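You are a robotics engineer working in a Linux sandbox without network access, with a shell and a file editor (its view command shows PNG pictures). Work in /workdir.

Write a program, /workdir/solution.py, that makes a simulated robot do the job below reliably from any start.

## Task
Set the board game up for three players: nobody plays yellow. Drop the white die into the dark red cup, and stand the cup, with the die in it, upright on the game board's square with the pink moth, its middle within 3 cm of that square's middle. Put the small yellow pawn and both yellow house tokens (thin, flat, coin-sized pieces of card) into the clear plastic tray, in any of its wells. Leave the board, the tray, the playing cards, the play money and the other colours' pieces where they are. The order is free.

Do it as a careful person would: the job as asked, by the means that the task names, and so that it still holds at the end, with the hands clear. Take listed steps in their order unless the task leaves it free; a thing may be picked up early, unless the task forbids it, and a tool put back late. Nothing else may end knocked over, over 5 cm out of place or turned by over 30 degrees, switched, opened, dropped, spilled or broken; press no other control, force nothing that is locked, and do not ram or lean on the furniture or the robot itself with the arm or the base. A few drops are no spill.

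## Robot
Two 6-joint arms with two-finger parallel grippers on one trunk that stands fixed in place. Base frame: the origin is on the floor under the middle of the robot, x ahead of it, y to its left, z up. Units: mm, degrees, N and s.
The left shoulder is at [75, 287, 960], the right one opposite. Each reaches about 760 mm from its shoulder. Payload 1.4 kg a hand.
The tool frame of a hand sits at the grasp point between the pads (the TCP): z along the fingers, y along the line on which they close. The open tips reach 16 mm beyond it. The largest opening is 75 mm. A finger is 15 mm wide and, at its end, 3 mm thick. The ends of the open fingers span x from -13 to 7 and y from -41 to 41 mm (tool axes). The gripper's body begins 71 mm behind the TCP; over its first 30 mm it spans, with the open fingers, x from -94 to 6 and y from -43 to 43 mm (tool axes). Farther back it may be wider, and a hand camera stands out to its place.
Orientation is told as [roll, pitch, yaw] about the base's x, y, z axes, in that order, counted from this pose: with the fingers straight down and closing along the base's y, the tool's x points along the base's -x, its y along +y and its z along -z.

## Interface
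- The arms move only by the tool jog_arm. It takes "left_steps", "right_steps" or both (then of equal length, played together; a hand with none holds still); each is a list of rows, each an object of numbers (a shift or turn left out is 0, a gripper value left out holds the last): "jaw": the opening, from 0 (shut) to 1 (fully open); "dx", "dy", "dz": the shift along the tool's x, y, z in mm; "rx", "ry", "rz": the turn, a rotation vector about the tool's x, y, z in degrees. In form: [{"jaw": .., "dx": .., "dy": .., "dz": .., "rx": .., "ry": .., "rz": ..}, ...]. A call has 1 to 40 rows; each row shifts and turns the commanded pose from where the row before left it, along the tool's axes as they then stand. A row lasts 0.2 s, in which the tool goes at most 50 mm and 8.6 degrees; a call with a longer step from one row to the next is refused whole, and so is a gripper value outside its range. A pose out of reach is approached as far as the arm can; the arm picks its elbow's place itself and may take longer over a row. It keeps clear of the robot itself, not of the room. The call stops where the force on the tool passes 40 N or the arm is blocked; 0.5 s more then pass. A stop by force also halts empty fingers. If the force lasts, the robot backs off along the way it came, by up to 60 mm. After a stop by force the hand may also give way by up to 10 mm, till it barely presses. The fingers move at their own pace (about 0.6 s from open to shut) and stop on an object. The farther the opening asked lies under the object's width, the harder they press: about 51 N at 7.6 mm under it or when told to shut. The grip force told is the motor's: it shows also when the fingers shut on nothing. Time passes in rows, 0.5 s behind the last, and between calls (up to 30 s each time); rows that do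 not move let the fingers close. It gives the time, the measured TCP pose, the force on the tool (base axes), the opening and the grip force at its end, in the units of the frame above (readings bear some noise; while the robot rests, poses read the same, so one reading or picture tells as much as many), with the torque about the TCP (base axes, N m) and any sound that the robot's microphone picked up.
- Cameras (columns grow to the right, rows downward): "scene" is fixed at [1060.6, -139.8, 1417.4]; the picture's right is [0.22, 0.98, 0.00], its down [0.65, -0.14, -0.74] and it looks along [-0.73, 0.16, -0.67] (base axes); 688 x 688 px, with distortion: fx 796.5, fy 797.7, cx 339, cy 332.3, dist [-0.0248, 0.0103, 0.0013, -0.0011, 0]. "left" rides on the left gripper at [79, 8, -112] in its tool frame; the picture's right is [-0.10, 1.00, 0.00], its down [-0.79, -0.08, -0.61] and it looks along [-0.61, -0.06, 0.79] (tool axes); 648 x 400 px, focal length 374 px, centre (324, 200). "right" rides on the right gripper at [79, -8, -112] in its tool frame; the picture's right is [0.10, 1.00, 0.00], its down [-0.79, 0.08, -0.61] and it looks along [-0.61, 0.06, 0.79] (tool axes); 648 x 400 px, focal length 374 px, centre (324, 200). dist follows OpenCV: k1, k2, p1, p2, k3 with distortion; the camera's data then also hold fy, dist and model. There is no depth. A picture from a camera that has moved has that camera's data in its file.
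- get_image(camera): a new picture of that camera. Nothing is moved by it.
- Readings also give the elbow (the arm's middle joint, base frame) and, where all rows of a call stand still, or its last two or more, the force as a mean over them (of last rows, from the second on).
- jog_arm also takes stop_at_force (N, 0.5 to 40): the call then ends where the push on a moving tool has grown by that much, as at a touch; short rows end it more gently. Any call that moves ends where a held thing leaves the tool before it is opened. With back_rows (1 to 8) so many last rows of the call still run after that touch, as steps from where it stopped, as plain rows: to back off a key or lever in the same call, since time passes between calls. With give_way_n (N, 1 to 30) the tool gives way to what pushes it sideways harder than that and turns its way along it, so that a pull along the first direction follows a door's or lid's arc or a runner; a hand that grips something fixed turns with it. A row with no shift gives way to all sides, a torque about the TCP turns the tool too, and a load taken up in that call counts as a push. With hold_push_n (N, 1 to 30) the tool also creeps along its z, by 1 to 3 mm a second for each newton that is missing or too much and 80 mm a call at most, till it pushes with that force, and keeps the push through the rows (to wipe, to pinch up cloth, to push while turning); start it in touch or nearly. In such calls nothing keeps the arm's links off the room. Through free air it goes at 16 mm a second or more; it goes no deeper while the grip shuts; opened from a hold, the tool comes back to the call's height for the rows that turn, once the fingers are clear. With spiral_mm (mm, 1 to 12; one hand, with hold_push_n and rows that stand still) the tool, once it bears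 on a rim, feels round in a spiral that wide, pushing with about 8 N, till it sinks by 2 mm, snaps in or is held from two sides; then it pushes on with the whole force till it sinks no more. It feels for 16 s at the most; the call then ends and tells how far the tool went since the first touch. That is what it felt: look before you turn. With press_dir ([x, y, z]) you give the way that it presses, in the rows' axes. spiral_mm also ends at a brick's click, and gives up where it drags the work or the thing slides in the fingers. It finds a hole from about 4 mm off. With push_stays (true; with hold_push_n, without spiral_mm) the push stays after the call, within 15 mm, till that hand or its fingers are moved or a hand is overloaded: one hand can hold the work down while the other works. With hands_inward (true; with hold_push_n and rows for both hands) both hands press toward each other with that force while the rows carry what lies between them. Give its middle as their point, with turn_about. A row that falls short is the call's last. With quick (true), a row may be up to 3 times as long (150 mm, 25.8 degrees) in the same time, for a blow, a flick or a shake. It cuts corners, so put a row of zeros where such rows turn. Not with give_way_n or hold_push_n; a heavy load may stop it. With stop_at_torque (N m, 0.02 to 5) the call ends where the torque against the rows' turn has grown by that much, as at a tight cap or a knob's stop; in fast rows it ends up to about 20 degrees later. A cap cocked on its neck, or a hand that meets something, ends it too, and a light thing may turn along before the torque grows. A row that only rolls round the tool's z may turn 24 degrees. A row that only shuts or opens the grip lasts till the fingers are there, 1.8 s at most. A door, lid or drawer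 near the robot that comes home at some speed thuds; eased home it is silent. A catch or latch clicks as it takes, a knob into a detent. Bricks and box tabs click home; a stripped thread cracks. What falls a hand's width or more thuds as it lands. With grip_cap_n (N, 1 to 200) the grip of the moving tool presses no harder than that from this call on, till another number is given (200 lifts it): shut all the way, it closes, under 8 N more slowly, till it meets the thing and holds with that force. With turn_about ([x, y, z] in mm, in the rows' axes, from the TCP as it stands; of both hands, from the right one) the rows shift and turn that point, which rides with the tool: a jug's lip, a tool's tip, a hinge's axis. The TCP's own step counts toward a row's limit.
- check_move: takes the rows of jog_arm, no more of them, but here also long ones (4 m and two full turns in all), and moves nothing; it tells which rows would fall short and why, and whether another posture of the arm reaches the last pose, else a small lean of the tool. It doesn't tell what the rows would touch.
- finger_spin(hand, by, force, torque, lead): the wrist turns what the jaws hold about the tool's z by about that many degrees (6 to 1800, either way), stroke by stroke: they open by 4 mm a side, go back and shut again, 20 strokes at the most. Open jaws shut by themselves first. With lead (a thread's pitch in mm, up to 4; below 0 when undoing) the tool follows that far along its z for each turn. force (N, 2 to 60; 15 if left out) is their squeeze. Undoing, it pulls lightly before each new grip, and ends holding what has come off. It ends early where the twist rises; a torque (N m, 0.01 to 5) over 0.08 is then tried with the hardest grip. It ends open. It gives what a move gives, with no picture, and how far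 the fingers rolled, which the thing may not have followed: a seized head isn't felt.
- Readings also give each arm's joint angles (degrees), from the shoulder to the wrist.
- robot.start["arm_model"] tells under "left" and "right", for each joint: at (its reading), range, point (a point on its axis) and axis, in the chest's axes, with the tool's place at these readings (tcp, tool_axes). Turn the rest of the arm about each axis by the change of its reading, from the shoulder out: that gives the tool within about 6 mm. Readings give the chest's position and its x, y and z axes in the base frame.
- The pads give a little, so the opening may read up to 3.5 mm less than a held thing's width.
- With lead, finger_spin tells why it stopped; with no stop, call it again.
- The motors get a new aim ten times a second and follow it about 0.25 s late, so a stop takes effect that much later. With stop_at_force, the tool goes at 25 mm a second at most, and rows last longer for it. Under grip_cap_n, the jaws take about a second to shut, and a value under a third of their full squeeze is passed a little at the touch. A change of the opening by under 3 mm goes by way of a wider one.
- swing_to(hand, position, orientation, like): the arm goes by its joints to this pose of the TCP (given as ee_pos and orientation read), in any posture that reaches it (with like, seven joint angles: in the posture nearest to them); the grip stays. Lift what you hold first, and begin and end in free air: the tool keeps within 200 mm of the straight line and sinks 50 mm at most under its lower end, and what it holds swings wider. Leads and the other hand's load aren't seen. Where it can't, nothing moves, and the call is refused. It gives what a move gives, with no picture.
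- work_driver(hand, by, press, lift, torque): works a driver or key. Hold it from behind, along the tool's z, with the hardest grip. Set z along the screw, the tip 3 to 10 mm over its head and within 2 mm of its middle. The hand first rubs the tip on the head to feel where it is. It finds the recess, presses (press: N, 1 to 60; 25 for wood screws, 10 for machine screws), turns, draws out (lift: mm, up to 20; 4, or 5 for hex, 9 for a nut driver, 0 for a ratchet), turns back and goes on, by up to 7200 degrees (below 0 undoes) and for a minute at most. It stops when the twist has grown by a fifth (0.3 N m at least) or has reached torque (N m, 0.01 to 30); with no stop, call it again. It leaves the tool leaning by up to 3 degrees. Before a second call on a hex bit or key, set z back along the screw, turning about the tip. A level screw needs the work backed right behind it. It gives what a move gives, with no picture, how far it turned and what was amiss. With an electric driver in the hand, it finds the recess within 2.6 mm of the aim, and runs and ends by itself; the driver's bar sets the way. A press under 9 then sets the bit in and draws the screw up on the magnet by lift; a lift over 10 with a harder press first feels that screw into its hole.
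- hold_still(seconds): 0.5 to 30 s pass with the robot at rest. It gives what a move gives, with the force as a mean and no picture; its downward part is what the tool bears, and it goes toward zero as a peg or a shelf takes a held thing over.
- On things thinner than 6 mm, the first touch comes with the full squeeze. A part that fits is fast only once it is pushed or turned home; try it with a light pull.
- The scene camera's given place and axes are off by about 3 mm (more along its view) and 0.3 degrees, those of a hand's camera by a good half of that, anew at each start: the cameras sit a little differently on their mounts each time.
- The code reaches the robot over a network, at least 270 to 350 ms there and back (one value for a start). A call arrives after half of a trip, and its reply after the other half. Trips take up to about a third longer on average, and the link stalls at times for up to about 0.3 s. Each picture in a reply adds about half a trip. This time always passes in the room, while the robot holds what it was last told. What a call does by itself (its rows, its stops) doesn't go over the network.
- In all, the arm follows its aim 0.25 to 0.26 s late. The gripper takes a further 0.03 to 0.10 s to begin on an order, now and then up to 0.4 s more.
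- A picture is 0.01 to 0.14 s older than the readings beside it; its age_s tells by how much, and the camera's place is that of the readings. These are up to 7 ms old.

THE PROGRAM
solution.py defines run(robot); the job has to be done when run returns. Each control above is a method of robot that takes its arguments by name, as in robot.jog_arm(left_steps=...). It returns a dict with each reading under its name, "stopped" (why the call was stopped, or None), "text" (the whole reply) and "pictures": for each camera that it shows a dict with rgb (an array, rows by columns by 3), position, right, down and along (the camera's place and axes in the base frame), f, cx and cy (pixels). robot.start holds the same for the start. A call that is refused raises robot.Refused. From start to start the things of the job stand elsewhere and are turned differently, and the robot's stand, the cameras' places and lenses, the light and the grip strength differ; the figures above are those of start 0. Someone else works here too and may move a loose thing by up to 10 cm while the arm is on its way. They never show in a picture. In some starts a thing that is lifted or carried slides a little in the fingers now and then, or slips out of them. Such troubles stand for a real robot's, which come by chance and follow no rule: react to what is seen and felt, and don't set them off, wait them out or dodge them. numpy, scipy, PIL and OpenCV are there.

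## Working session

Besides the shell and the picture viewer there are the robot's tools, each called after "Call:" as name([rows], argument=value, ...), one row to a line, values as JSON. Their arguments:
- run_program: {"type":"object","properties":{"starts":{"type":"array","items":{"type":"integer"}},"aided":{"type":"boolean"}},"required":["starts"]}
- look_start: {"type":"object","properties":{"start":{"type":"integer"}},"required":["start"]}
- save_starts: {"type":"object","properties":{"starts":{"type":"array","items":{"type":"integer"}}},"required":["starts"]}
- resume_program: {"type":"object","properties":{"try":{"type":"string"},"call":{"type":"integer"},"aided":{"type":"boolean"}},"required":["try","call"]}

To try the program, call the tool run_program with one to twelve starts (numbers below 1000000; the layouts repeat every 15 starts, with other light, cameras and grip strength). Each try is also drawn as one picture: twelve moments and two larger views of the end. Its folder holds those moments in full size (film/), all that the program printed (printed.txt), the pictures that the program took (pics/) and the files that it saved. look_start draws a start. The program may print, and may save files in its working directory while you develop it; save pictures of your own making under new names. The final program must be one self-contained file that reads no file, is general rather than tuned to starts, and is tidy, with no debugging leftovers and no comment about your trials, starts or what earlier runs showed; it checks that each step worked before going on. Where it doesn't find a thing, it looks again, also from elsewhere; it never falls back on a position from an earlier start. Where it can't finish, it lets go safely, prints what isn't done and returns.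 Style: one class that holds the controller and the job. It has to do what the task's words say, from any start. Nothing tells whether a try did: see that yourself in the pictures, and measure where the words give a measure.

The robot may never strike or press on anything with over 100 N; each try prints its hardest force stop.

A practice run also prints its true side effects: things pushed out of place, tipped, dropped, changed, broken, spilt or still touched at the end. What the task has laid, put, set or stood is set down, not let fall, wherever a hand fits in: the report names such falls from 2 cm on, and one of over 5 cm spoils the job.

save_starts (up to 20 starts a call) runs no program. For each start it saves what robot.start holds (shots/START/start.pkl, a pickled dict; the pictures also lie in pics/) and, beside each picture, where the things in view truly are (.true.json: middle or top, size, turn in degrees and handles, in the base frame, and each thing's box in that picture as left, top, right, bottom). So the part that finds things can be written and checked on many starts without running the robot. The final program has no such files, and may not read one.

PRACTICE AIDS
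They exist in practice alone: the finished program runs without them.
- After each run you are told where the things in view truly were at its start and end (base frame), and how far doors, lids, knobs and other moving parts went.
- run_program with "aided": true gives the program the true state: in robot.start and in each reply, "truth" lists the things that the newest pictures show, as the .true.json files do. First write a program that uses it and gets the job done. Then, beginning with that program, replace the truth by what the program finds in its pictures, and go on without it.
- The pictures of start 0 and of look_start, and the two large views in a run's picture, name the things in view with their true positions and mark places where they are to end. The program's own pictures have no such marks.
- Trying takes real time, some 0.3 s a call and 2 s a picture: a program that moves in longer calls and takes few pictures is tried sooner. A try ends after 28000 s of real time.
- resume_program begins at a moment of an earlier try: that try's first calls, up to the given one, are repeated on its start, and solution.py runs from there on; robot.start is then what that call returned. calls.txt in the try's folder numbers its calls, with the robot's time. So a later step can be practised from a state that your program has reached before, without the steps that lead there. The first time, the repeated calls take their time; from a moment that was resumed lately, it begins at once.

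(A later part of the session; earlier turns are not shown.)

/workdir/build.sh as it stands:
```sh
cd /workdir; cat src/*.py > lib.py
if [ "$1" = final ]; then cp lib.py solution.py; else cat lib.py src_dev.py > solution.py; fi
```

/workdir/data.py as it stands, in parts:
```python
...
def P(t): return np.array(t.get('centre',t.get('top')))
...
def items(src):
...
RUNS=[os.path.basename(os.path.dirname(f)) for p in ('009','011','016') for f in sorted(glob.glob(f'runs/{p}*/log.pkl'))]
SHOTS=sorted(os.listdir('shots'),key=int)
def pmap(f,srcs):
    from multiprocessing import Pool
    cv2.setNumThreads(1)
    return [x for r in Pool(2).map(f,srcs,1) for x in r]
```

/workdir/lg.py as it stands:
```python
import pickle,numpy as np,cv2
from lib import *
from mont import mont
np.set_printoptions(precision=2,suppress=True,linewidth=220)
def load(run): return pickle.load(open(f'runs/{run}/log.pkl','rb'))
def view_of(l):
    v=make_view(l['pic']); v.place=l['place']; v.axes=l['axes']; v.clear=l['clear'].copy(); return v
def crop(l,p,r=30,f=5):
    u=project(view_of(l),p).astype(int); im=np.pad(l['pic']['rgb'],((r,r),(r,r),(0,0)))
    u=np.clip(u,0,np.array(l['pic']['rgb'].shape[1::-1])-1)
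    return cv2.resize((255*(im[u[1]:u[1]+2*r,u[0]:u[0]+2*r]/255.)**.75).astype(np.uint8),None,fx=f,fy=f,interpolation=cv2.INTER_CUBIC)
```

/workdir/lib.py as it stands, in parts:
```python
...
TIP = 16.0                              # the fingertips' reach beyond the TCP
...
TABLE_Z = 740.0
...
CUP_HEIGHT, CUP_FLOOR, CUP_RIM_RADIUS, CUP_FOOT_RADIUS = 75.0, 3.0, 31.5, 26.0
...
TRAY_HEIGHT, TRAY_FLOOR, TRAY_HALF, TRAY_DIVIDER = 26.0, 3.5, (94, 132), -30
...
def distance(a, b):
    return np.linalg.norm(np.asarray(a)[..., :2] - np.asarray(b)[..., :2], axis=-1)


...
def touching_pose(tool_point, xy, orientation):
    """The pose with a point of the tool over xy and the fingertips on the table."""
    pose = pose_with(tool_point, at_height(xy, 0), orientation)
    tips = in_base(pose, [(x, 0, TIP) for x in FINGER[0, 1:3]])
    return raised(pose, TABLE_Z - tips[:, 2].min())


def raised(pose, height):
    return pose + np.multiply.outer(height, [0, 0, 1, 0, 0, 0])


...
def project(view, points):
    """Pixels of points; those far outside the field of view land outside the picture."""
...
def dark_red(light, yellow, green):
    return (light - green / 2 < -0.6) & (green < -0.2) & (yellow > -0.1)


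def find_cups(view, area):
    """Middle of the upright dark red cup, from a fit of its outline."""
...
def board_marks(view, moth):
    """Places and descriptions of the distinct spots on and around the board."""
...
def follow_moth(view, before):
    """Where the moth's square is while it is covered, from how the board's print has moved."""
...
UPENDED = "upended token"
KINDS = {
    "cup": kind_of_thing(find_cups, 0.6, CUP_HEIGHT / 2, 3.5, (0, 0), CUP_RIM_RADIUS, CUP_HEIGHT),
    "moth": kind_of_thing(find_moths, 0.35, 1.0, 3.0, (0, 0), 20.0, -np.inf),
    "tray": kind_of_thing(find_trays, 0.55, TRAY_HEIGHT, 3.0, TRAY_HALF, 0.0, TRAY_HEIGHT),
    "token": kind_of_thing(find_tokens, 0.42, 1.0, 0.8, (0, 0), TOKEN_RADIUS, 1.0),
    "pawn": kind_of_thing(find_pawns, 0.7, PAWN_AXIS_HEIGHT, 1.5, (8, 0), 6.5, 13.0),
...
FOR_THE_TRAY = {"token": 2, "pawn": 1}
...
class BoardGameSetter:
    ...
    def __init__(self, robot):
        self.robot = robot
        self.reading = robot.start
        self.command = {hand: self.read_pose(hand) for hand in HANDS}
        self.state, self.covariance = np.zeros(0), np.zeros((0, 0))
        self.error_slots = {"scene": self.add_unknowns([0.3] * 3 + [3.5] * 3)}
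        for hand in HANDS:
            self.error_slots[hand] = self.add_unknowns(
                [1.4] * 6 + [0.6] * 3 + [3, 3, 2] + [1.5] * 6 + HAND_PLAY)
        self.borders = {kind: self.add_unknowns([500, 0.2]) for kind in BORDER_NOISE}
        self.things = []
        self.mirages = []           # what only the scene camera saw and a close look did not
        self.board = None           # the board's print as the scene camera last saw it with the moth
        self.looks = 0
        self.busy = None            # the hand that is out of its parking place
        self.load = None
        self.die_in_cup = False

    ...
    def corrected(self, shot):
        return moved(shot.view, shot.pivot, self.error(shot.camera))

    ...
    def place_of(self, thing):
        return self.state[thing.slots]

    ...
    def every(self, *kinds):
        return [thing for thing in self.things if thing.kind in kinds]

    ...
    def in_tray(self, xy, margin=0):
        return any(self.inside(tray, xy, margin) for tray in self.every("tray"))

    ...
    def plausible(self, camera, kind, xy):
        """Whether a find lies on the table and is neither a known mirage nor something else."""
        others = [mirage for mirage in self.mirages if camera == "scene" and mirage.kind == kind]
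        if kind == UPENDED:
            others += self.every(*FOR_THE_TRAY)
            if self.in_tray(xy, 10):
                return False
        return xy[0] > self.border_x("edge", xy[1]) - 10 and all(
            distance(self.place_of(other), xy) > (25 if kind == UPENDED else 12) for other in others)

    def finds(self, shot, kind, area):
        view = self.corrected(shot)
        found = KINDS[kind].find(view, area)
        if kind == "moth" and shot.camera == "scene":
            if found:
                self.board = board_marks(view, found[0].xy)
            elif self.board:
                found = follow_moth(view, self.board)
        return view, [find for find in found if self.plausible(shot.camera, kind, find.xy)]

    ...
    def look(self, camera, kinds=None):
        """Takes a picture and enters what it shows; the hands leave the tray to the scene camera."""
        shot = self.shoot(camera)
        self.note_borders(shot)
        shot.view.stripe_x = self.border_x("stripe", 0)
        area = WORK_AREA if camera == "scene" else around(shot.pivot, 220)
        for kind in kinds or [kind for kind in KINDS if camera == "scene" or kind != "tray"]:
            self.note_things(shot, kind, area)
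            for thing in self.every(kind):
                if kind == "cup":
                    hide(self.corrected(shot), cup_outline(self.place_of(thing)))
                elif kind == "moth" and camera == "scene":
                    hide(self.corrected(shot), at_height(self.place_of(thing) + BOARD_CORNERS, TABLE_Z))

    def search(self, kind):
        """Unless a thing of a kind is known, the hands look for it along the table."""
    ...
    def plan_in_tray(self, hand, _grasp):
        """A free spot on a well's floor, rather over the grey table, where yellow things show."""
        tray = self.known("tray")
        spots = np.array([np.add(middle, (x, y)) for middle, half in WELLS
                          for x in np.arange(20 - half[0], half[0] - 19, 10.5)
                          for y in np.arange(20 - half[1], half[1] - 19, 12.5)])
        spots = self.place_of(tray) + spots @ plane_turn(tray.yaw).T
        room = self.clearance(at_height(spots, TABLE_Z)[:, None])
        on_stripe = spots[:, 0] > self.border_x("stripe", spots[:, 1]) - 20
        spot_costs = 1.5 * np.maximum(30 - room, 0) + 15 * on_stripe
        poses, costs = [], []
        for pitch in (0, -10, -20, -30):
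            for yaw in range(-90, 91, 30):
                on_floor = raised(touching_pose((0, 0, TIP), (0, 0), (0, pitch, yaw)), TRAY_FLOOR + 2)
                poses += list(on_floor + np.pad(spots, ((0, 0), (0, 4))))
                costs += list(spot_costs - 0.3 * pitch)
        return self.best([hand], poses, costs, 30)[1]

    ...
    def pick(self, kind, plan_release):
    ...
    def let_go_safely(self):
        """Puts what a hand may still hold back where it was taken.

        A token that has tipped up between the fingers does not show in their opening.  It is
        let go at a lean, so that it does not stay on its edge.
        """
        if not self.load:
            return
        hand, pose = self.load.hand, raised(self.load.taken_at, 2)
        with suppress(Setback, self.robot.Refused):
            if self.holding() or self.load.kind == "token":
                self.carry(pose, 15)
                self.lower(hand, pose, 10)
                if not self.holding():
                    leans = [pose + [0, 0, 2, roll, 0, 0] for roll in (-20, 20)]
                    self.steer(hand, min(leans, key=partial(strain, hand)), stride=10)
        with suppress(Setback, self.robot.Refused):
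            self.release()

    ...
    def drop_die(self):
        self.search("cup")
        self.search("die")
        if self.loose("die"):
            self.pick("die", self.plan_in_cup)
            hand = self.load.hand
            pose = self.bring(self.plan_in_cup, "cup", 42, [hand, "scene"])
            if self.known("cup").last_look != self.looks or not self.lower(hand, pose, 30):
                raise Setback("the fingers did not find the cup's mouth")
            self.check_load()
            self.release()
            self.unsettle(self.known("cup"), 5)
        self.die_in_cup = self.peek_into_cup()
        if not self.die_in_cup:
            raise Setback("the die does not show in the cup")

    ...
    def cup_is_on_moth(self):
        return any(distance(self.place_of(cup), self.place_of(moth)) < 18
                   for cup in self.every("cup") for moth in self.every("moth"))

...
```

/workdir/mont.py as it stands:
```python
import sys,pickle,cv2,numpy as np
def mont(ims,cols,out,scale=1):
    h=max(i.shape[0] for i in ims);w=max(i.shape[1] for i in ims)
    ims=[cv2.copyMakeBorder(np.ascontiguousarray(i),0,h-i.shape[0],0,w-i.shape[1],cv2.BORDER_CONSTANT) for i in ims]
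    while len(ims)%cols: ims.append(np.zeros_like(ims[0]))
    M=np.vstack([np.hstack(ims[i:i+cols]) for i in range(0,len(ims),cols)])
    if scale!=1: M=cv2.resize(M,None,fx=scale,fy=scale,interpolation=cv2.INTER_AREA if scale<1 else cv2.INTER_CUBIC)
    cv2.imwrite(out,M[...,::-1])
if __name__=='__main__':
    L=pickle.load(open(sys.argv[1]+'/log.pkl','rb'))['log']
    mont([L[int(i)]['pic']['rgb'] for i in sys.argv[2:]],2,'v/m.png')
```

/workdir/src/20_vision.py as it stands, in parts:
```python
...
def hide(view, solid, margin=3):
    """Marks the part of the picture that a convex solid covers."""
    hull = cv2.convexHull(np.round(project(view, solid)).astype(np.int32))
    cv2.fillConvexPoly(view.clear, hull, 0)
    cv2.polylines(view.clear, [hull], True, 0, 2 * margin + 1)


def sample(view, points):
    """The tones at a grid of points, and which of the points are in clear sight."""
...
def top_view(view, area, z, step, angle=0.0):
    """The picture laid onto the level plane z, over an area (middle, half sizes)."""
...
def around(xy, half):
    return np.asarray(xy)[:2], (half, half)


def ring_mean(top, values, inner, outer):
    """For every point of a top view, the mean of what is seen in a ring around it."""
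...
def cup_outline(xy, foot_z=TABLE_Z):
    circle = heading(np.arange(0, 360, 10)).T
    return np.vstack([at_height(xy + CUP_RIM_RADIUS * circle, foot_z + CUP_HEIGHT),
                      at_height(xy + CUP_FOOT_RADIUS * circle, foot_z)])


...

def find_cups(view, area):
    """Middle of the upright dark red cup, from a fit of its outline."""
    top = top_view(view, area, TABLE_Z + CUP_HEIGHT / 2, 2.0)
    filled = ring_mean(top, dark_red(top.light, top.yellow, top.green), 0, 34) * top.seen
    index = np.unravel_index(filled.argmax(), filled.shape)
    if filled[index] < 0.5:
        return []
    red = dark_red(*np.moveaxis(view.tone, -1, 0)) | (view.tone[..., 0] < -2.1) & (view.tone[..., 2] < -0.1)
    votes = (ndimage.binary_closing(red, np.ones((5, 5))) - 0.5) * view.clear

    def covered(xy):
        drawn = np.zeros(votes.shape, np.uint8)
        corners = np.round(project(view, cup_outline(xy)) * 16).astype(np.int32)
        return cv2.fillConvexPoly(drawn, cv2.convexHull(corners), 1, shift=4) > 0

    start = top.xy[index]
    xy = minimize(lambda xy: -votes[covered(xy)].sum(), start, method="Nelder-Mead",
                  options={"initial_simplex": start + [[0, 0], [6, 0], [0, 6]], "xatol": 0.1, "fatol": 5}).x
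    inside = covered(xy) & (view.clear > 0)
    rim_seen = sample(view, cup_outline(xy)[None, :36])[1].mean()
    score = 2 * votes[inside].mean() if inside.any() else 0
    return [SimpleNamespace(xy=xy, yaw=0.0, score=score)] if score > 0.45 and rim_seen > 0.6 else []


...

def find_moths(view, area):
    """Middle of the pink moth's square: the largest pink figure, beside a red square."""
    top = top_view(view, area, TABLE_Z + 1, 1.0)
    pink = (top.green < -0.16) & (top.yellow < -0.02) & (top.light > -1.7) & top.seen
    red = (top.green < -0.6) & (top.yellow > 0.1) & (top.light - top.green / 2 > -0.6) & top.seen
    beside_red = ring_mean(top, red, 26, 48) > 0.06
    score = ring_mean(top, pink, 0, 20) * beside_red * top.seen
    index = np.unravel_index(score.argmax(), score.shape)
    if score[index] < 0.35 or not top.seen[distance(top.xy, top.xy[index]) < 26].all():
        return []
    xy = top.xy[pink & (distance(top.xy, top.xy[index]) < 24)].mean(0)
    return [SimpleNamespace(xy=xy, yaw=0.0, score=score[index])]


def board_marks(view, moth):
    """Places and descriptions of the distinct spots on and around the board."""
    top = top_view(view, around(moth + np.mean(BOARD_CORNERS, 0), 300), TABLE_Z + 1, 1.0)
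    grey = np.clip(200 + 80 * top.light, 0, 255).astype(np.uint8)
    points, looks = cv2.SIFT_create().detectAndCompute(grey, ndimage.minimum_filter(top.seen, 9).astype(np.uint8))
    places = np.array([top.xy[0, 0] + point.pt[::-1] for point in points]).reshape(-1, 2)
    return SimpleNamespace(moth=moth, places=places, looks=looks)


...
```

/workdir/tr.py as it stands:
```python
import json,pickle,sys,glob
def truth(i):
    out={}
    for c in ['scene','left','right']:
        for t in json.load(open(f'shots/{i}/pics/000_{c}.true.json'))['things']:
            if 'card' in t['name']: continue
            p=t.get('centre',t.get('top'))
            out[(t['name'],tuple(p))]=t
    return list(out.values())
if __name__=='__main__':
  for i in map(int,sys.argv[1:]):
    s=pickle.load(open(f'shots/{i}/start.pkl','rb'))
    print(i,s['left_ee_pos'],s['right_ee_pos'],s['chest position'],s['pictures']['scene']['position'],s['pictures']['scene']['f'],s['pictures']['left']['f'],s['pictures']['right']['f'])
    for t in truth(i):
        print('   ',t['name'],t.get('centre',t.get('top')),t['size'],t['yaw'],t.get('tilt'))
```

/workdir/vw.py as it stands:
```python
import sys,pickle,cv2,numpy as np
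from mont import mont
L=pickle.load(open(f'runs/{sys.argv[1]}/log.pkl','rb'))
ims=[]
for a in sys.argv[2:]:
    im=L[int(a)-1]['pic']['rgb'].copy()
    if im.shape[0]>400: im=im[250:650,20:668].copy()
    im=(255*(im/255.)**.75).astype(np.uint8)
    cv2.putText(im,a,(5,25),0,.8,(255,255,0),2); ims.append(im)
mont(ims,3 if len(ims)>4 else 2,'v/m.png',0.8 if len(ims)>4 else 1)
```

```bash
cd /workdir && python vw.py 016_start29 16 21 26 27 && python -c "
from lg import *
L=load('016_start29')
for i in (15,20,21,26):
    T=L[i]['truth']; T=T['things'] if isinstance(T,dict) else T
    for t in T:
        if 'yellow h' in t['name'] or 'tray' in t['name']: print(i+1,{k:v for k,v in t.items() if k!='box'})
"
```

```text
16 {'name': 'clear game tray', 'centre': [534.0, 91.0, 753.0], 'size': [186.0, 262.0, 26.0], 'yaw': 180.0, 'tilt': 0, 'foot_top_z': [740.0, 766.0]}
16 {'name': 'yellow house token', 'centre': [402.0, 242.0, 740.0], 'size': [21.0, 21.0, 1.0], 'yaw': -14.0, 'tilt': 0, 'foot_top_z': [740.0, 741.0]}
16 {'name': 'yellow house token', 'centre': [511.0, 65.0, 744.0], 'size': [21.0, 21.0, 1.0], 'yaw': -78.0, 'tilt': 0, 'foot_top_z': [744.0, 745.0]}
21 {'name': 'clear game tray', 'centre': [534.0, 92.0, 753.0], 'size': [186.0, 262.0, 26.0], 'yaw': 180.0, 'tilt': 0, 'foot_top_z': [740.0, 766.0]}
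21 {'name': 'yellow house token', 'centre': [494.0, 36.0, 755.0], 'size': [21.0, 21.0, 1.0], 'yaw': 61.0, 'tilt': 90, 'foot_top_z': [741.0, 768.0]}
21 {'name': 'yellow house token', 'centre': [510.0, 66.0, 744.0], 'size': [21.0, 21.0, 1.0], 'yaw': -78.0, 'tilt': 0, 'foot_top_z': [744.0, 745.0]}
22 {'name': 'clear game tray', 'centre': [534.0, 92.0, 753.0], 'size': [186.0, 262.0, 26.0], 'yaw': 180.0, 'tilt': 0, 'foot_top_z': [740.0, 766.0]}
22 {'name': 'yellow house token', 'centre': [494.0, 36.0, 755.0], 'size': [21.0, 21.0, 1.0], 'yaw': 61.0, 'tilt': 90, 'foot_top_z': [741.0, 768.0]}
22 {'name': 'yellow house token', 'centre': [510.0, 66.0, 744.0], 'size': [21.0, 21.0, 1.0], 'yaw': -78.0, 'tilt': 0, 'foot_top_z': [744.0, 745.0]}
27 {'name': 'clear game tray', 'centre': [534.0, 92.0, 753.0], 'size': [186.0, 262.0, 26.0], 'yaw': 180.0, 'tilt': 0, 'foot_top_z': [740.0, 766.0]}
27 {'name': 'yellow house token', 'centre': [494.0, 36.0, 755.0], 'size': [21.0, 21.0, 1.0], 'yaw': 61.0, 'tilt': 90, 'foot_top_z': [741.0, 768.0]}
27 {'name': 'yellow house token', 'centre': [510.0, 66.0, 744.0], 'size': [21.0, 21.0, 1.0], 'yaw': -78.0, 'tilt': 0, 'foot_top_z': [744.0, 745.0]}
```

View /workdir/v/m.png

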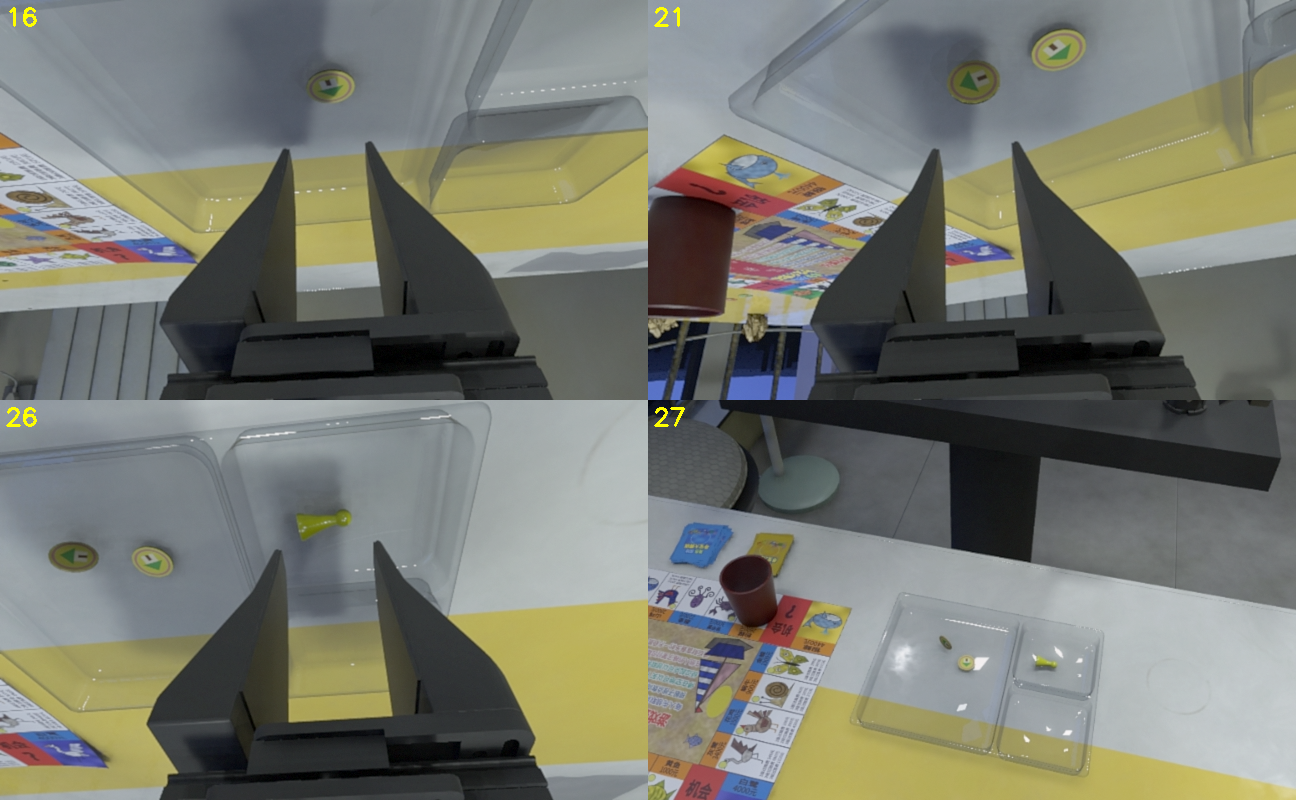

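```bash
cd /workdir && cut -c1-230 runs/016_start25/dev.txt | sed -n 1,50p; python - <<'E'
from lg import *
L=load('016_start25')
print([(i+1,l['cam']) for i,l in enumerate(L[:24])])
E
```

```text
[1 scene t=2.8] 
     cup[430. -69.] s0.64 e[-1.6 -0.6] | tray[599.  89.]4 s0.78 e[-1.6 -4.9] | token[408. 145.] s0.61 e[-1.8 -1.6] | token[455. 398.] s0.50 e[-2.4 -1.8] | pawn[423. 102.]91 s0.79 e[-1.9 -0.8] | die[429.  23.]50 s0.85 e[-1.8 -1. ] 
== pick die
[2 left t=14.9] [411.   3. 887.  -1.  -6.  50.]
     token[407. 138.] s1.01 e[-3.2 -8.9] | die[428.  15.]45 s0.87 e[-3.3 -8.9]   unseen: ['cup', 'tray', 'token', 'pawn'] 2.7s
[3 left t=21.6] [425.   9. 797.  -1.  -6.  45.]
     token[408. 140.] s1.15 e[-2.1 -7.2] | die[429.  17.]45 s0.90 e[-2.1 -7.3] | upended token[369. 151.]0 s1.00 e[-40.7   4.2]   unseen: ['cup', 'tray', 'token', 'pawn'] 2.7s
  lower left [427.4  15.2 756.5   0.   -6.   45. ] miss [ 1.6  0.6  1.9 -0.2 -0.1 -0. ] lag [ 2.  -3.1  7.2 -0.9 -0.4  0.3] True
  touch [ 0.2  0.1 -4.1  0.   0.1  0. ] lag 13.1
  grip left 34.3 -> 12.2 slide [-0.4 -0.5]
  carried die [426.8 -69.2 851.1   0.2 -17.8 -30.2] w 12.2 12.2
[4 left t=42.7] [427. -69. 852.   0. -18. -30.]
     cup[436. -82.] s0.80 e[  3.9 -13.7]   unseen: ['tray', 'token', 'token', 'pawn', 'upended token'] 0.6s
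  carried die [432.8 -79.  852.8  -0.2 -18.5 -29.8] w 12.2 12.2
[5 left t=45.1] [433. -79. 854.  -0. -19. -30.]
     cup[434. -81.] s0.80 e[  1.9 -12.7]   unseen: ['tray', 'token', 'token', 'pawn', 'upended token'] 0.6s
  lower left [428.9 -77.8 806.8   0.  -18.  -30. ] miss [-0.2 -1.5  2.1 -0.1 -0.2 -0. ] lag [ 0.8 -2.4  6.9 -0.4 -0.6  0.2] True
  grip left 12.2 -> 22.6 slide [-1.   0.2]
[6 right t=66.1] [ 444. -101.  868.    0.    8.  -60.]
  peek True
[7 scene t=70.8] 
     cup[430. -77.] s0.80 e[-2.  -8.7] | tray[597.  83.]4 s0.79 e[ -4.1 -11. ] | token[406. 139.] s1.15 e[-3.9 -7.8] | token[452. 391.] s0.50 e[-4.8 -9.1] | pawn[421.  96.]91 s0.79 e[-4.2 -7.1]   unseen: ['upended token'] 7.4s
[8 left t=82.1] [374.  11. 923.   1.   0.   0.]
     cup[430. -76.] s0.69 e[-1.7 -7.6] | token[407. 140.] s1.07 e[-3.3 -6.8] | pawn[422.  97.]90 s0.86 e[-3.2 -6.1]   unseen: ['tray', 'token', 'upended token'] 2.9s
[9 left t=87.9] [373. 190. 923.  -0.   1.   0.]
     token[408. 142.] s1.10 e[-2.2 -4.7] | token[455. 395.] s1.04 e[-2.4 -4.7] | pawn[423.  98.]90 s0.90 e[-2.1 -4.7]   unseen: ['cup', 'tray'] 2.7s
[10 right t=96.8] [ 368. -170.  928.    0.    0.    0.]
     moth[ 538. -162.] s0.41 e[-7.2  6.9]   unseen: ['cup', 'tray', 'token', 'token', 'pawn'] 2.0s
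== pick cup
[11 right t=101.5] [385. -75. 883.   0. -18.   0.]
     cup[432. -70.] s0.74 e[-0.1 -2.3] | pawn[424. 101.]89 s0.84 e[-1.5 -1.9]   unseen: ['tray', 'token', 'token', 'moth'] 2.0s
[12 right t=106.7] [430. -69. 856.   0. -19.  -0.]
     cup[432. -70.] s0.66 e[ 0.3 -2. ]   unseen: ['tray', 'token', 'token', 'pawn', 'moth'] 1.8s
  lower right [428.1 -70.  798.9   0.  -18.    0. ] miss [ 0.9  0.9 -1.2 -0.1  0.2  0.2] lag [ 1.3  2.1  4.3  0.3 -0.5 -0. ] True
  grip right 75.2 -> 60.4 slide [0.1 0.1]
  carried cup [ 535.1 -169.3  820.     0.2  -18.    -0.2] w 60.4 60.4
[13 scene t=122.3] 
        unseen: ['tray', 'token', 'token', 'pawn', 'moth'] 0.6s
  lower right [ 534.2 -169.1  798.7    0.   -18.     0. ] miss [ 0.7  0.2 -0.6  0.2 -0.2 -0.1] lag [ 1.9  0.8  5.9  0.3 -0.7 -0.3] True
  touch [ 1.2  0.5 -0.7  0.  -0.3  0. ] lag 10.2
  grip right 60.4 -> 74.5 slide [-0.1 -0. ]
[14 scene t=138.6] 
     tray[601.  89.]4 s0.78 e[-0.5 -5.2] | token[409. 146.] s1.10 e[-1.5 -1.3] | token[455. 399.] s1.04 e[-1.6 -0.8] | pawn[424. 102.]89 s0.84 e[-1.3 -1.2] | die[603.  37.]5 s0.88 e[ 73.3 197.7]   unseen: ['moth'] 6.7s
[15 left t=149.1] [377.  18. 922.   1.   1.  -0.]
     token[409. 145.] s1.06 e[-1.5 -1.5] | pawn[424. 102.]90 s0.87 e[-1.4 -1.2]   unseen: ['tray', 'token', 'moth', 'die'] 2.6s
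[16 left t=154.5] [376. 185. 924.  -0.   0.  -0.]
     token[409. 146.] s1.10 e[-1.1 -1.3] | token[456. 400.] s1.13 e[-1.2 -0.5] | pawn[424. 102.]91 s0.89 e[-1.1 -1.2]   unseen: ['tray', 'moth', 'die'] 2.7s
[17 right t=163.1] [ 371. -171.  925.   -0.   -0.    0.]
     cup[ 535. -165.] s0.78 e[-3.9  0.3]   unseen: ['tray', 'token', 'token', 'pawn', 'moth', 'die'] 2.6s
== pick cup
[(1, 'scene'), (2, 'left'), (3, 'left'), (4, 'left'), (5, 'left'), (6, 'right'), (7, 'scene'), (8, 'left'), (9, 'left'), (10, 'right'), (11, 'right'), (12, 'right'), (13, 'scene'), (14, 'scene'), (15, 'left'), (16, 'left'), (17, 'right'), (18, 'right'), (19, 'right'), (20, 'scene'), (21, 'scene'), (22, 'left'), (23, 'left'), (24, 'right')]
```

```bash
cd /workdir && python - <<'E'
from data import *
rows=[]
for src,idx in (('016_start25',[0,13]),('011_start23',[14,19])):
    I=list(items(src)); L=load(src)
    for i in idx:
        name,v,T,m,cam,area=I[i]
        cup=[P(t) for t in T if t['name']=='dice cup'][0]
        u=project(v,cup).astype(int); r=60
        sl=np.s_[u[1]-r:u[1]+r,u[0]-r:u[0]+r]
        im=L[i]['pic']['rgb'][sl]; t=v.tone[sl]
        red=dark_red(*np.moveaxis(t,-1,0))|(t[...,0]<-2.1)&(t[...,2]<-0.1)
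        g=lambda a,lo,hi: cv2.applyColorMap(np.clip((a-lo)/(hi-lo)*255,0,255).astype(np.uint8),cv2.COLORMAP_JET)[...,::-1]
        row=np.hstack([im,g(t[...,0],-2.5,0),g(t[...,1],-0.5,1),g(t[...,2],-1,0),np.dstack([red*255]*3).astype(np.uint8)])
        rows.append(cv2.resize(row,None,fx=2.2,fy=2.2,interpolation=cv2.INTER_NEAREST))
        print(name,[ (f.xy,f.score) for f in find_cups(v,area)],cup)
cv2.imwrite('v/m.png',np.vstack(rows)[...,::-1])
E
```

```text
016/25#1s [(array([430.02, -68.73]), np.float64(0.639225181598063))] [432. -68. 778.]
016/25#14s [] [ 539. -165.  778.]
011/23#15s [] [ 531. -170.  778.]
011/23#20s [] [ 531. -170.  778.]
```

View /workdir/v/m.png

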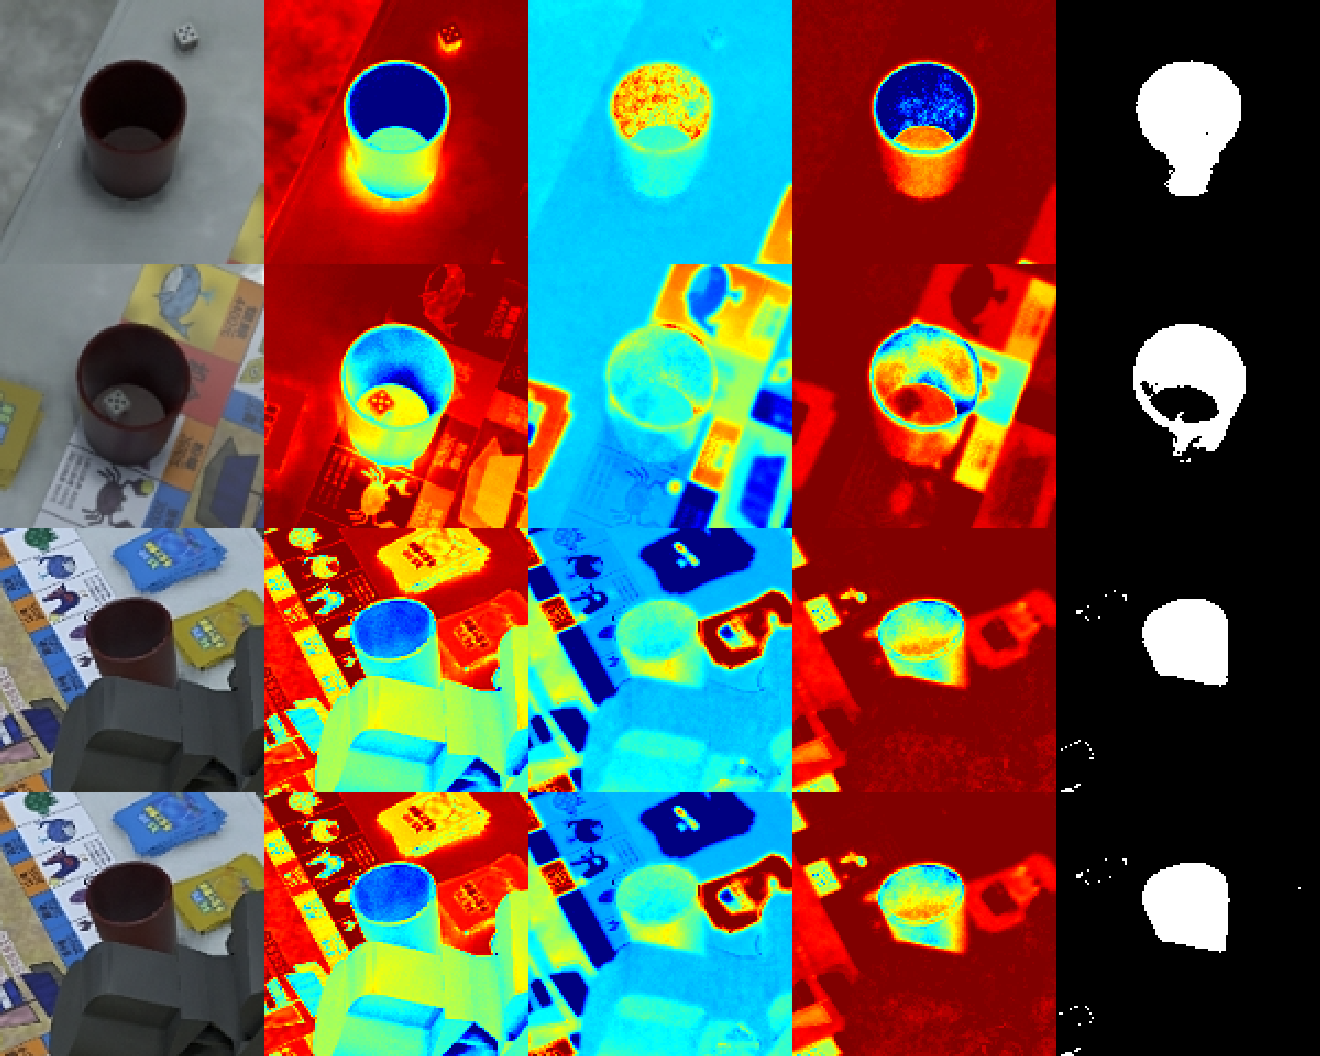

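```bash
cd /workdir && cp -r src old/src_016 && python - <<'E'
import re
s=open('src/20_vision.py').read()
old=s[s.index('def find_cups'):s.index('    def covered(xy):')]
new='''def find_cups(view, area):
    """Middle of the upright dark red cup, from a fit of its outline."""
    top = top_view(view, area, TABLE_Z + CUP_HEIGHT / 2, 2.0)
    filled = ring_mean(top, dark_red(top.light, top.yellow, top.green), 0, 34) * top.seen
    index = np.unravel_index(filled.argmax(), filled.shape)
    if filled[index] < 0.4:
        return []
    light, yellow, green = np.moveaxis(cv2.GaussianBlur(view.tone, (0, 0), 0.7), -1, 0)
    red = dark_red(light, yellow, green) | (light < -0.8) & (green < -0.1) & (yellow > -0.15)
    votes = (ndimage.binary_closing(red, np.ones((5, 5))) - 0.5) * view.clear

'''
s=s.replace(old,new)
old=s[s.index('def find_moths'):s.index('def board_marks')]
new='''def find_moths(view, area):
    """Middle of the pink moth's square: a large pink figure with an orange label, beside a red square."""
    top = top_view(view, area, TABLE_Z + 1, 1.0)
    pink = (top.green < -0.11) & (top.yellow < 0) & (top.light > -1.7) & top.seen
    red = (top.green < -0.42) & (top.yellow > 0.1) & (top.yellow < -0.8 * top.green) \\
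        & (top.light - top.green / 2 > -0.6)
    orange = (top.green < -0.25) & (top.yellow > -1.1 * top.green)
    neighbours = (np.abs(ring_mean(top, red, 26, 48) - 0.15) < 0.1) & (ring_mean(top, orange, 20, 38) > 0.07)
    score = ring_mean(top, pink, 0, 20) * neighbours * top.seen
    index = np.unravel_index(score.argmax(), score.shape)
    if score[index] < 0.33 or not top.seen[distance(top.xy, top.xy[index]) < 26].all():
        return []
    xy = top.xy[pink & (distance(top.xy, top.xy[index]) < 24)].mean(0)
    return [SimpleNamespace(xy=xy, yaw=0.0, score=score[index])]


'''
s=s.replace(old,new)
open('src/20_vision.py','w').write(s)
E
sh build.sh
cat > t8.py <<'E'
from data import *
def one(src):
    out=[]
    for name,v,T,m,cam,area in items(src):
        cup=[P(t) for t in T if t['name']=='dice cup']
        F=find_cups(v,area)
        if cup and cup[0][2]<782:
            f=[f for f in F if distance(f.xy,cup[0])<25]
            vis=sample(v,cup_outline(cup[0][:2])[None,:36])[1].mean()
            if f: out.append(('hit',name,f[0].score,f[0].xy-cup[0][:2])); F=[]
            elif vis>0.7: out.append(('miss',name,vis))
        if not(cup and cup[0][2]>=782): out+=[('false',name,f.score,f.xy) for f in F]
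        if cup and cup[0][2]<782: hide(v,cup_outline(cup[0][:2]))
        near=bool(cup) and distance(cup[0],m)<75
        M=find_moths(v,area); vis=top_view(v,around(m,27),TABLE_Z,2).seen.all() and not near
        if M and distance(M[0].xy,m)<22: out.append(('mhit',name,M[0].score,M[0].xy-m[:2]))
        elif M: out.append(('mfalse',name,M[0].score,M[0].xy-m[:2],near))
        elif vis: out.append(('mmiss',name))
    return out
A=pmap(one,SHOTS+RUNS)
for p in ('','m'):
    H=[a for a in A if a[0]==p+'hit']
    print(p,len(H),'lowest',[(a[1],round(float(a[2]),2)) for a in sorted(H,key=lambda a:a[2])[:10]],np.median([a[2] for a in H]))
    E=np.array([a[3] for a in H]); print(' err',E.mean(0),E.std(0),[(a[1],str(a[3].round())) for a in sorted(H,key=lambda a:-np.linalg.norm(a[3]))[:6]])
    print(' miss',[a[1] for a in A if a[0]==p+'miss']); print(' false',[(a[1],round(float(a[2]),2),str(a[3].round()),*a[4:]) for a in A if a[0]==p+'false'])
E
time python t8.py
```

```text
 282 lowest [('009/3#5r', 0.45), ('011/23#20s', 0.46), ('011/23#5r', 0.5), ('016/25#6r', 0.6), ('016/24#6r', 0.61), ('011/20#8r', 0.63), ('016/29#7r', 0.65), ('011/22#5r', 0.69), ('016/28#6r', 0.7), ('016/26#6r', 0.71)] 0.9314194383521378
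 err [-0.6  -1.35] [3.64 5.67] [('016/24#5l', '[ -3. -24.]'), ('011/20#2l', '[ -9. -22.]'), ('016/24#8s', '[ -9. -20.]'), ('011/21#8r', '[10. 18.]'), ('011/16#8l', '[  0. -20.]'), ('011/16#4l', '[  6. -19.]')]
 miss ['011/23#15s', '016/24#2l', '016/24#4l']
 false [('016/24#4l', 0.92, '[ 398. -112.]')]
m 106 lowest [('016/28#10s', 0.34), ('016/26#10s', 0.38), ('011/21#10s', 0.38), ('009/3#9s', 0.39), ('009/2#14s', 0.41), ('25', 0.44), ('016/25#7s', 0.44), ('016/24#11s', 0.45), ('016/25#1s', 0.45), ('011/20#8r', 0.45)] 0.5801902
 err [-0.75 -0.24] [4.18 5.22] [('016/24#8s', '[ -6. -17.]'), ('011/20#8r', '[-13.   5.]'), ('011/21#1s', '[-12.  -7.]'), ('011/21#10s', '[ 2. 13.]'), ('12', '[-11.  -6.]'), ('53', '[-8. -9.]')]
 miss ['009/2#2l', '009/2#5l', '009/2#9l', '011/22#2l']
 false [('011/20#10r', 0.48, '[-25.   8.]', np.False_)]
real	1m41.317s
user	3m1.257s
sys	0m11.702s
```

```bash
cd /workdir && python - <<'E'
s=open('src/40_ctrl.py').read()
def rep(a,b):
    global s
    assert s.count(a)==1,a
    s=s.replace(a,b)
rep('''        self.board = None           # the board's print as the scene camera last saw it with the moth
''','''        self.board = None           # the board's print as the scene camera saw it when the moth was found
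''')
rep('''        if kind == UPENDED:
            others += self.every(*FOR_THE_TRAY)
            if self.in_tray(xy, 10):
                return False
''','''        if (kind == UPENDED or (kind, camera) == ("die", "scene")) and self.in_tray(xy, 10):
            return False
        if kind == UPENDED:
            others += self.every(*FOR_THE_TRAY)
''')
rep('''        found = KINDS[kind].find(view, area)
        if kind == "moth" and shot.camera == "scene":
            if found:
                self.board = board_marks(view, found[0].xy)
            elif self.board:
                found = follow_moth(view, self.board)
''','''        followed = (kind, shot.camera) == ("moth", "scene") and self.board and follow_moth(view, self.board)
        found = followed or KINDS[kind].find(view, area)
''')
rep('''                elif kind == "moth" and camera == "scene":
''','''                elif kind == "moth" and camera == "scene":
                    self.board = self.board or board_marks(self.corrected(shot), self.place_of(thing))
''')
rep('''                on_floor = raised(touching_pose((0, 0, TIP), (0, 0), (0, pitch, yaw)), TRAY_FLOOR + 2)
                poses += list(on_floor + np.pad(spots, ((0, 0), (0, 4))))
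''','''                # Just clear of the floor, since the light tray slides at a touch.
                low = raised(touching_pose((0, 0, TIP), (0, 0), (0, pitch, yaw)), TRAY_FLOOR + 4 - pitch / 8)
                poses += list(low + np.pad(spots, ((0, 0), (0, 4))))
''')
rep('''        hand, pose = self.load.hand, raised(self.load.taken_at, 2)
''','''        self.die_in_cup = self.die_in_cup and self.load.kind != "cup"
        hand, pose = self.load.hand, raised(self.load.taken_at, 2)
''')
rep('''        self.search("cup")
        self.pick("cup", self.plan_on_moth)
''','''        self.search("cup")
        if self.cup_is_on_moth():
            return
        self.pick("cup", self.plan_on_moth)
''')
open('src/40_ctrl.py','w').write(s)
E
sh build.sh; python -m pyflakes lib.py 2>&1 | head; awk 'length>120' lib.py | wc -l
```

```text
python3.13: No module named pyflakes
1
```

```bash
cd /workdir && grep -n -A1 -E '^\[(1|8|9|10|11|12|13) ' runs/011_start20/dev.txt | cut -c1-250; python vw.py 011_start20 8 10
```

```text
1:[1 scene t=2.7] 
2-     cup[401. -84.] s0.81 e[ 0.9 -0.7] | moth[ 498. -218.] s0.53 e[2.7 0. ] | tray[568.  92.]348 s0.82 e[ 3.8 -0.9] | token[415. 345.] s0.68 e[3.6 0.8] | token[378. 191.] s0.66 e[3.4 0.8] | pawn[378.  53.]88 s0.79 e[3.5 0.4]   unseen: [] 7.5s
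--
24:[8 right t=69.1] [ 413. -108.  867.    0.    8.  -45.]
25-  peek True
26:[9 scene t=73.3] 
27-     moth[ 494. -226.] s0.53 e[-1.  -7.5] | tray[563.  86.]348 s0.81 e[-0.9 -6.9] | token[407. 339.] s0.68 e[-3.8 -4.8] | token[372. 184.] s0.96 e[-3.2 -6. ] | pawn[373.  47.]91 s0.86 e[-1.9 -6. ] | cup[398. -91.] s0.73 e[-1.9 -7.7]   unseen: [] 6
--
29:[10 right t=83.5] [351. -92. 881.   0. -17.   0.]
30-     moth[ 493. -223.] s0.45 e[-2.2 -4.6] | pawn[373.  50.]88 s0.87 e[-1.7 -3.4] | cup[398. -86.] s0.75 e[-1.5 -3.2]   unseen: ['tray', 'token', 'token'] 2.7s
31:[11 right t=89.1] [398. -84. 857.   0. -19.  -0.]
32-     moth[ 492. -222.] s0.47 e[-2.8 -4.3] | cup[398. -86.] s0.66 e[-2.1 -2.8]   unseen: ['tray', 'token', 'token', 'pawn'] 2.5s
--
36:[12 scene t=105.1] 
37-     moth[ 492. -222.] s0.47 e[-2.7 -4.3]   unseen: ['tray', 'token', 'token', 'pawn'] 1.4s
--
41:[13 scene t=122.2] 
42-     moth[ 492. -222.] s0.47 e[-3.5 -4.1] | tray[563.  89.]348 s0.82 e[-1.4 -4.2] | token[407. 342.] s0.67 e[-3.9 -2. ] | token[371. 187.] s0.96 e[-3.6 -2.8] | pawn[373.  50.]88 s0.87 e[-2.2 -3.1] | cup[ 495. -223.] s0.92 e[-0.1 -4.1]   unseen: []
```

View /workdir/v/m.png

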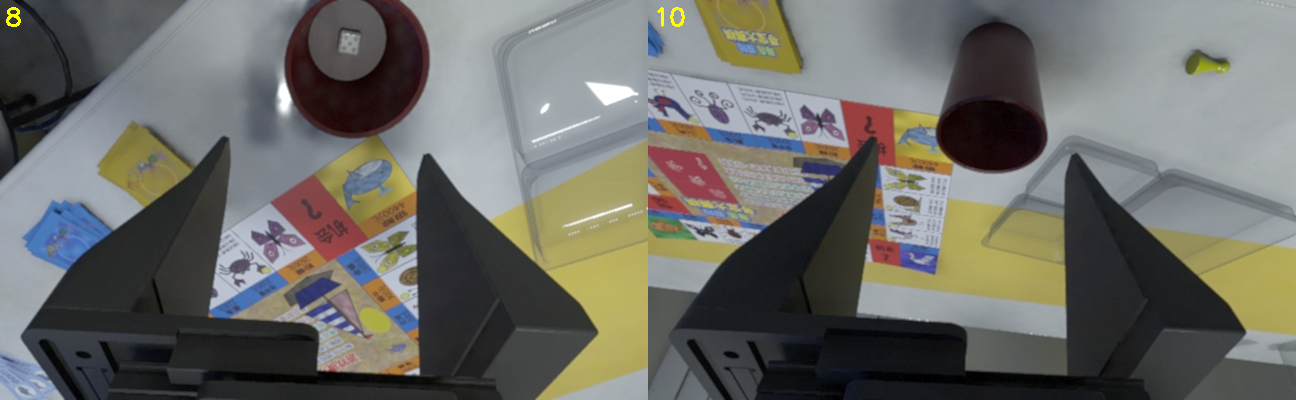

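```bash
cd /workdir && sh build.sh final && python - <<'E'
import re,ast
s=open('solution.py').read()
t=ast.parse(s)
names=[n.id for b in t.body if isinstance(b,ast.Assign) for tt in b.targets for n in ast.walk(tt) if isinstance(n,ast.Name)]
names+=[n.name for n in ast.walk(t) if isinstance(n,(ast.FunctionDef,ast.ClassDef))]
names+=[a.asname or a.name for b in t.body if isinstance(b,(ast.Import,ast.ImportFrom)) for a in b.names]
print([n for n in names if len(re.findall(r'\b'+n+r'\b',s))<2])
print([(i+1,len(l)) for i,l in enumerate(s.split('\n')) if len(l)>118])
E
```

```text
['run', '__init__']
[(608, 119), (847, 119), (1033, 129)]
```

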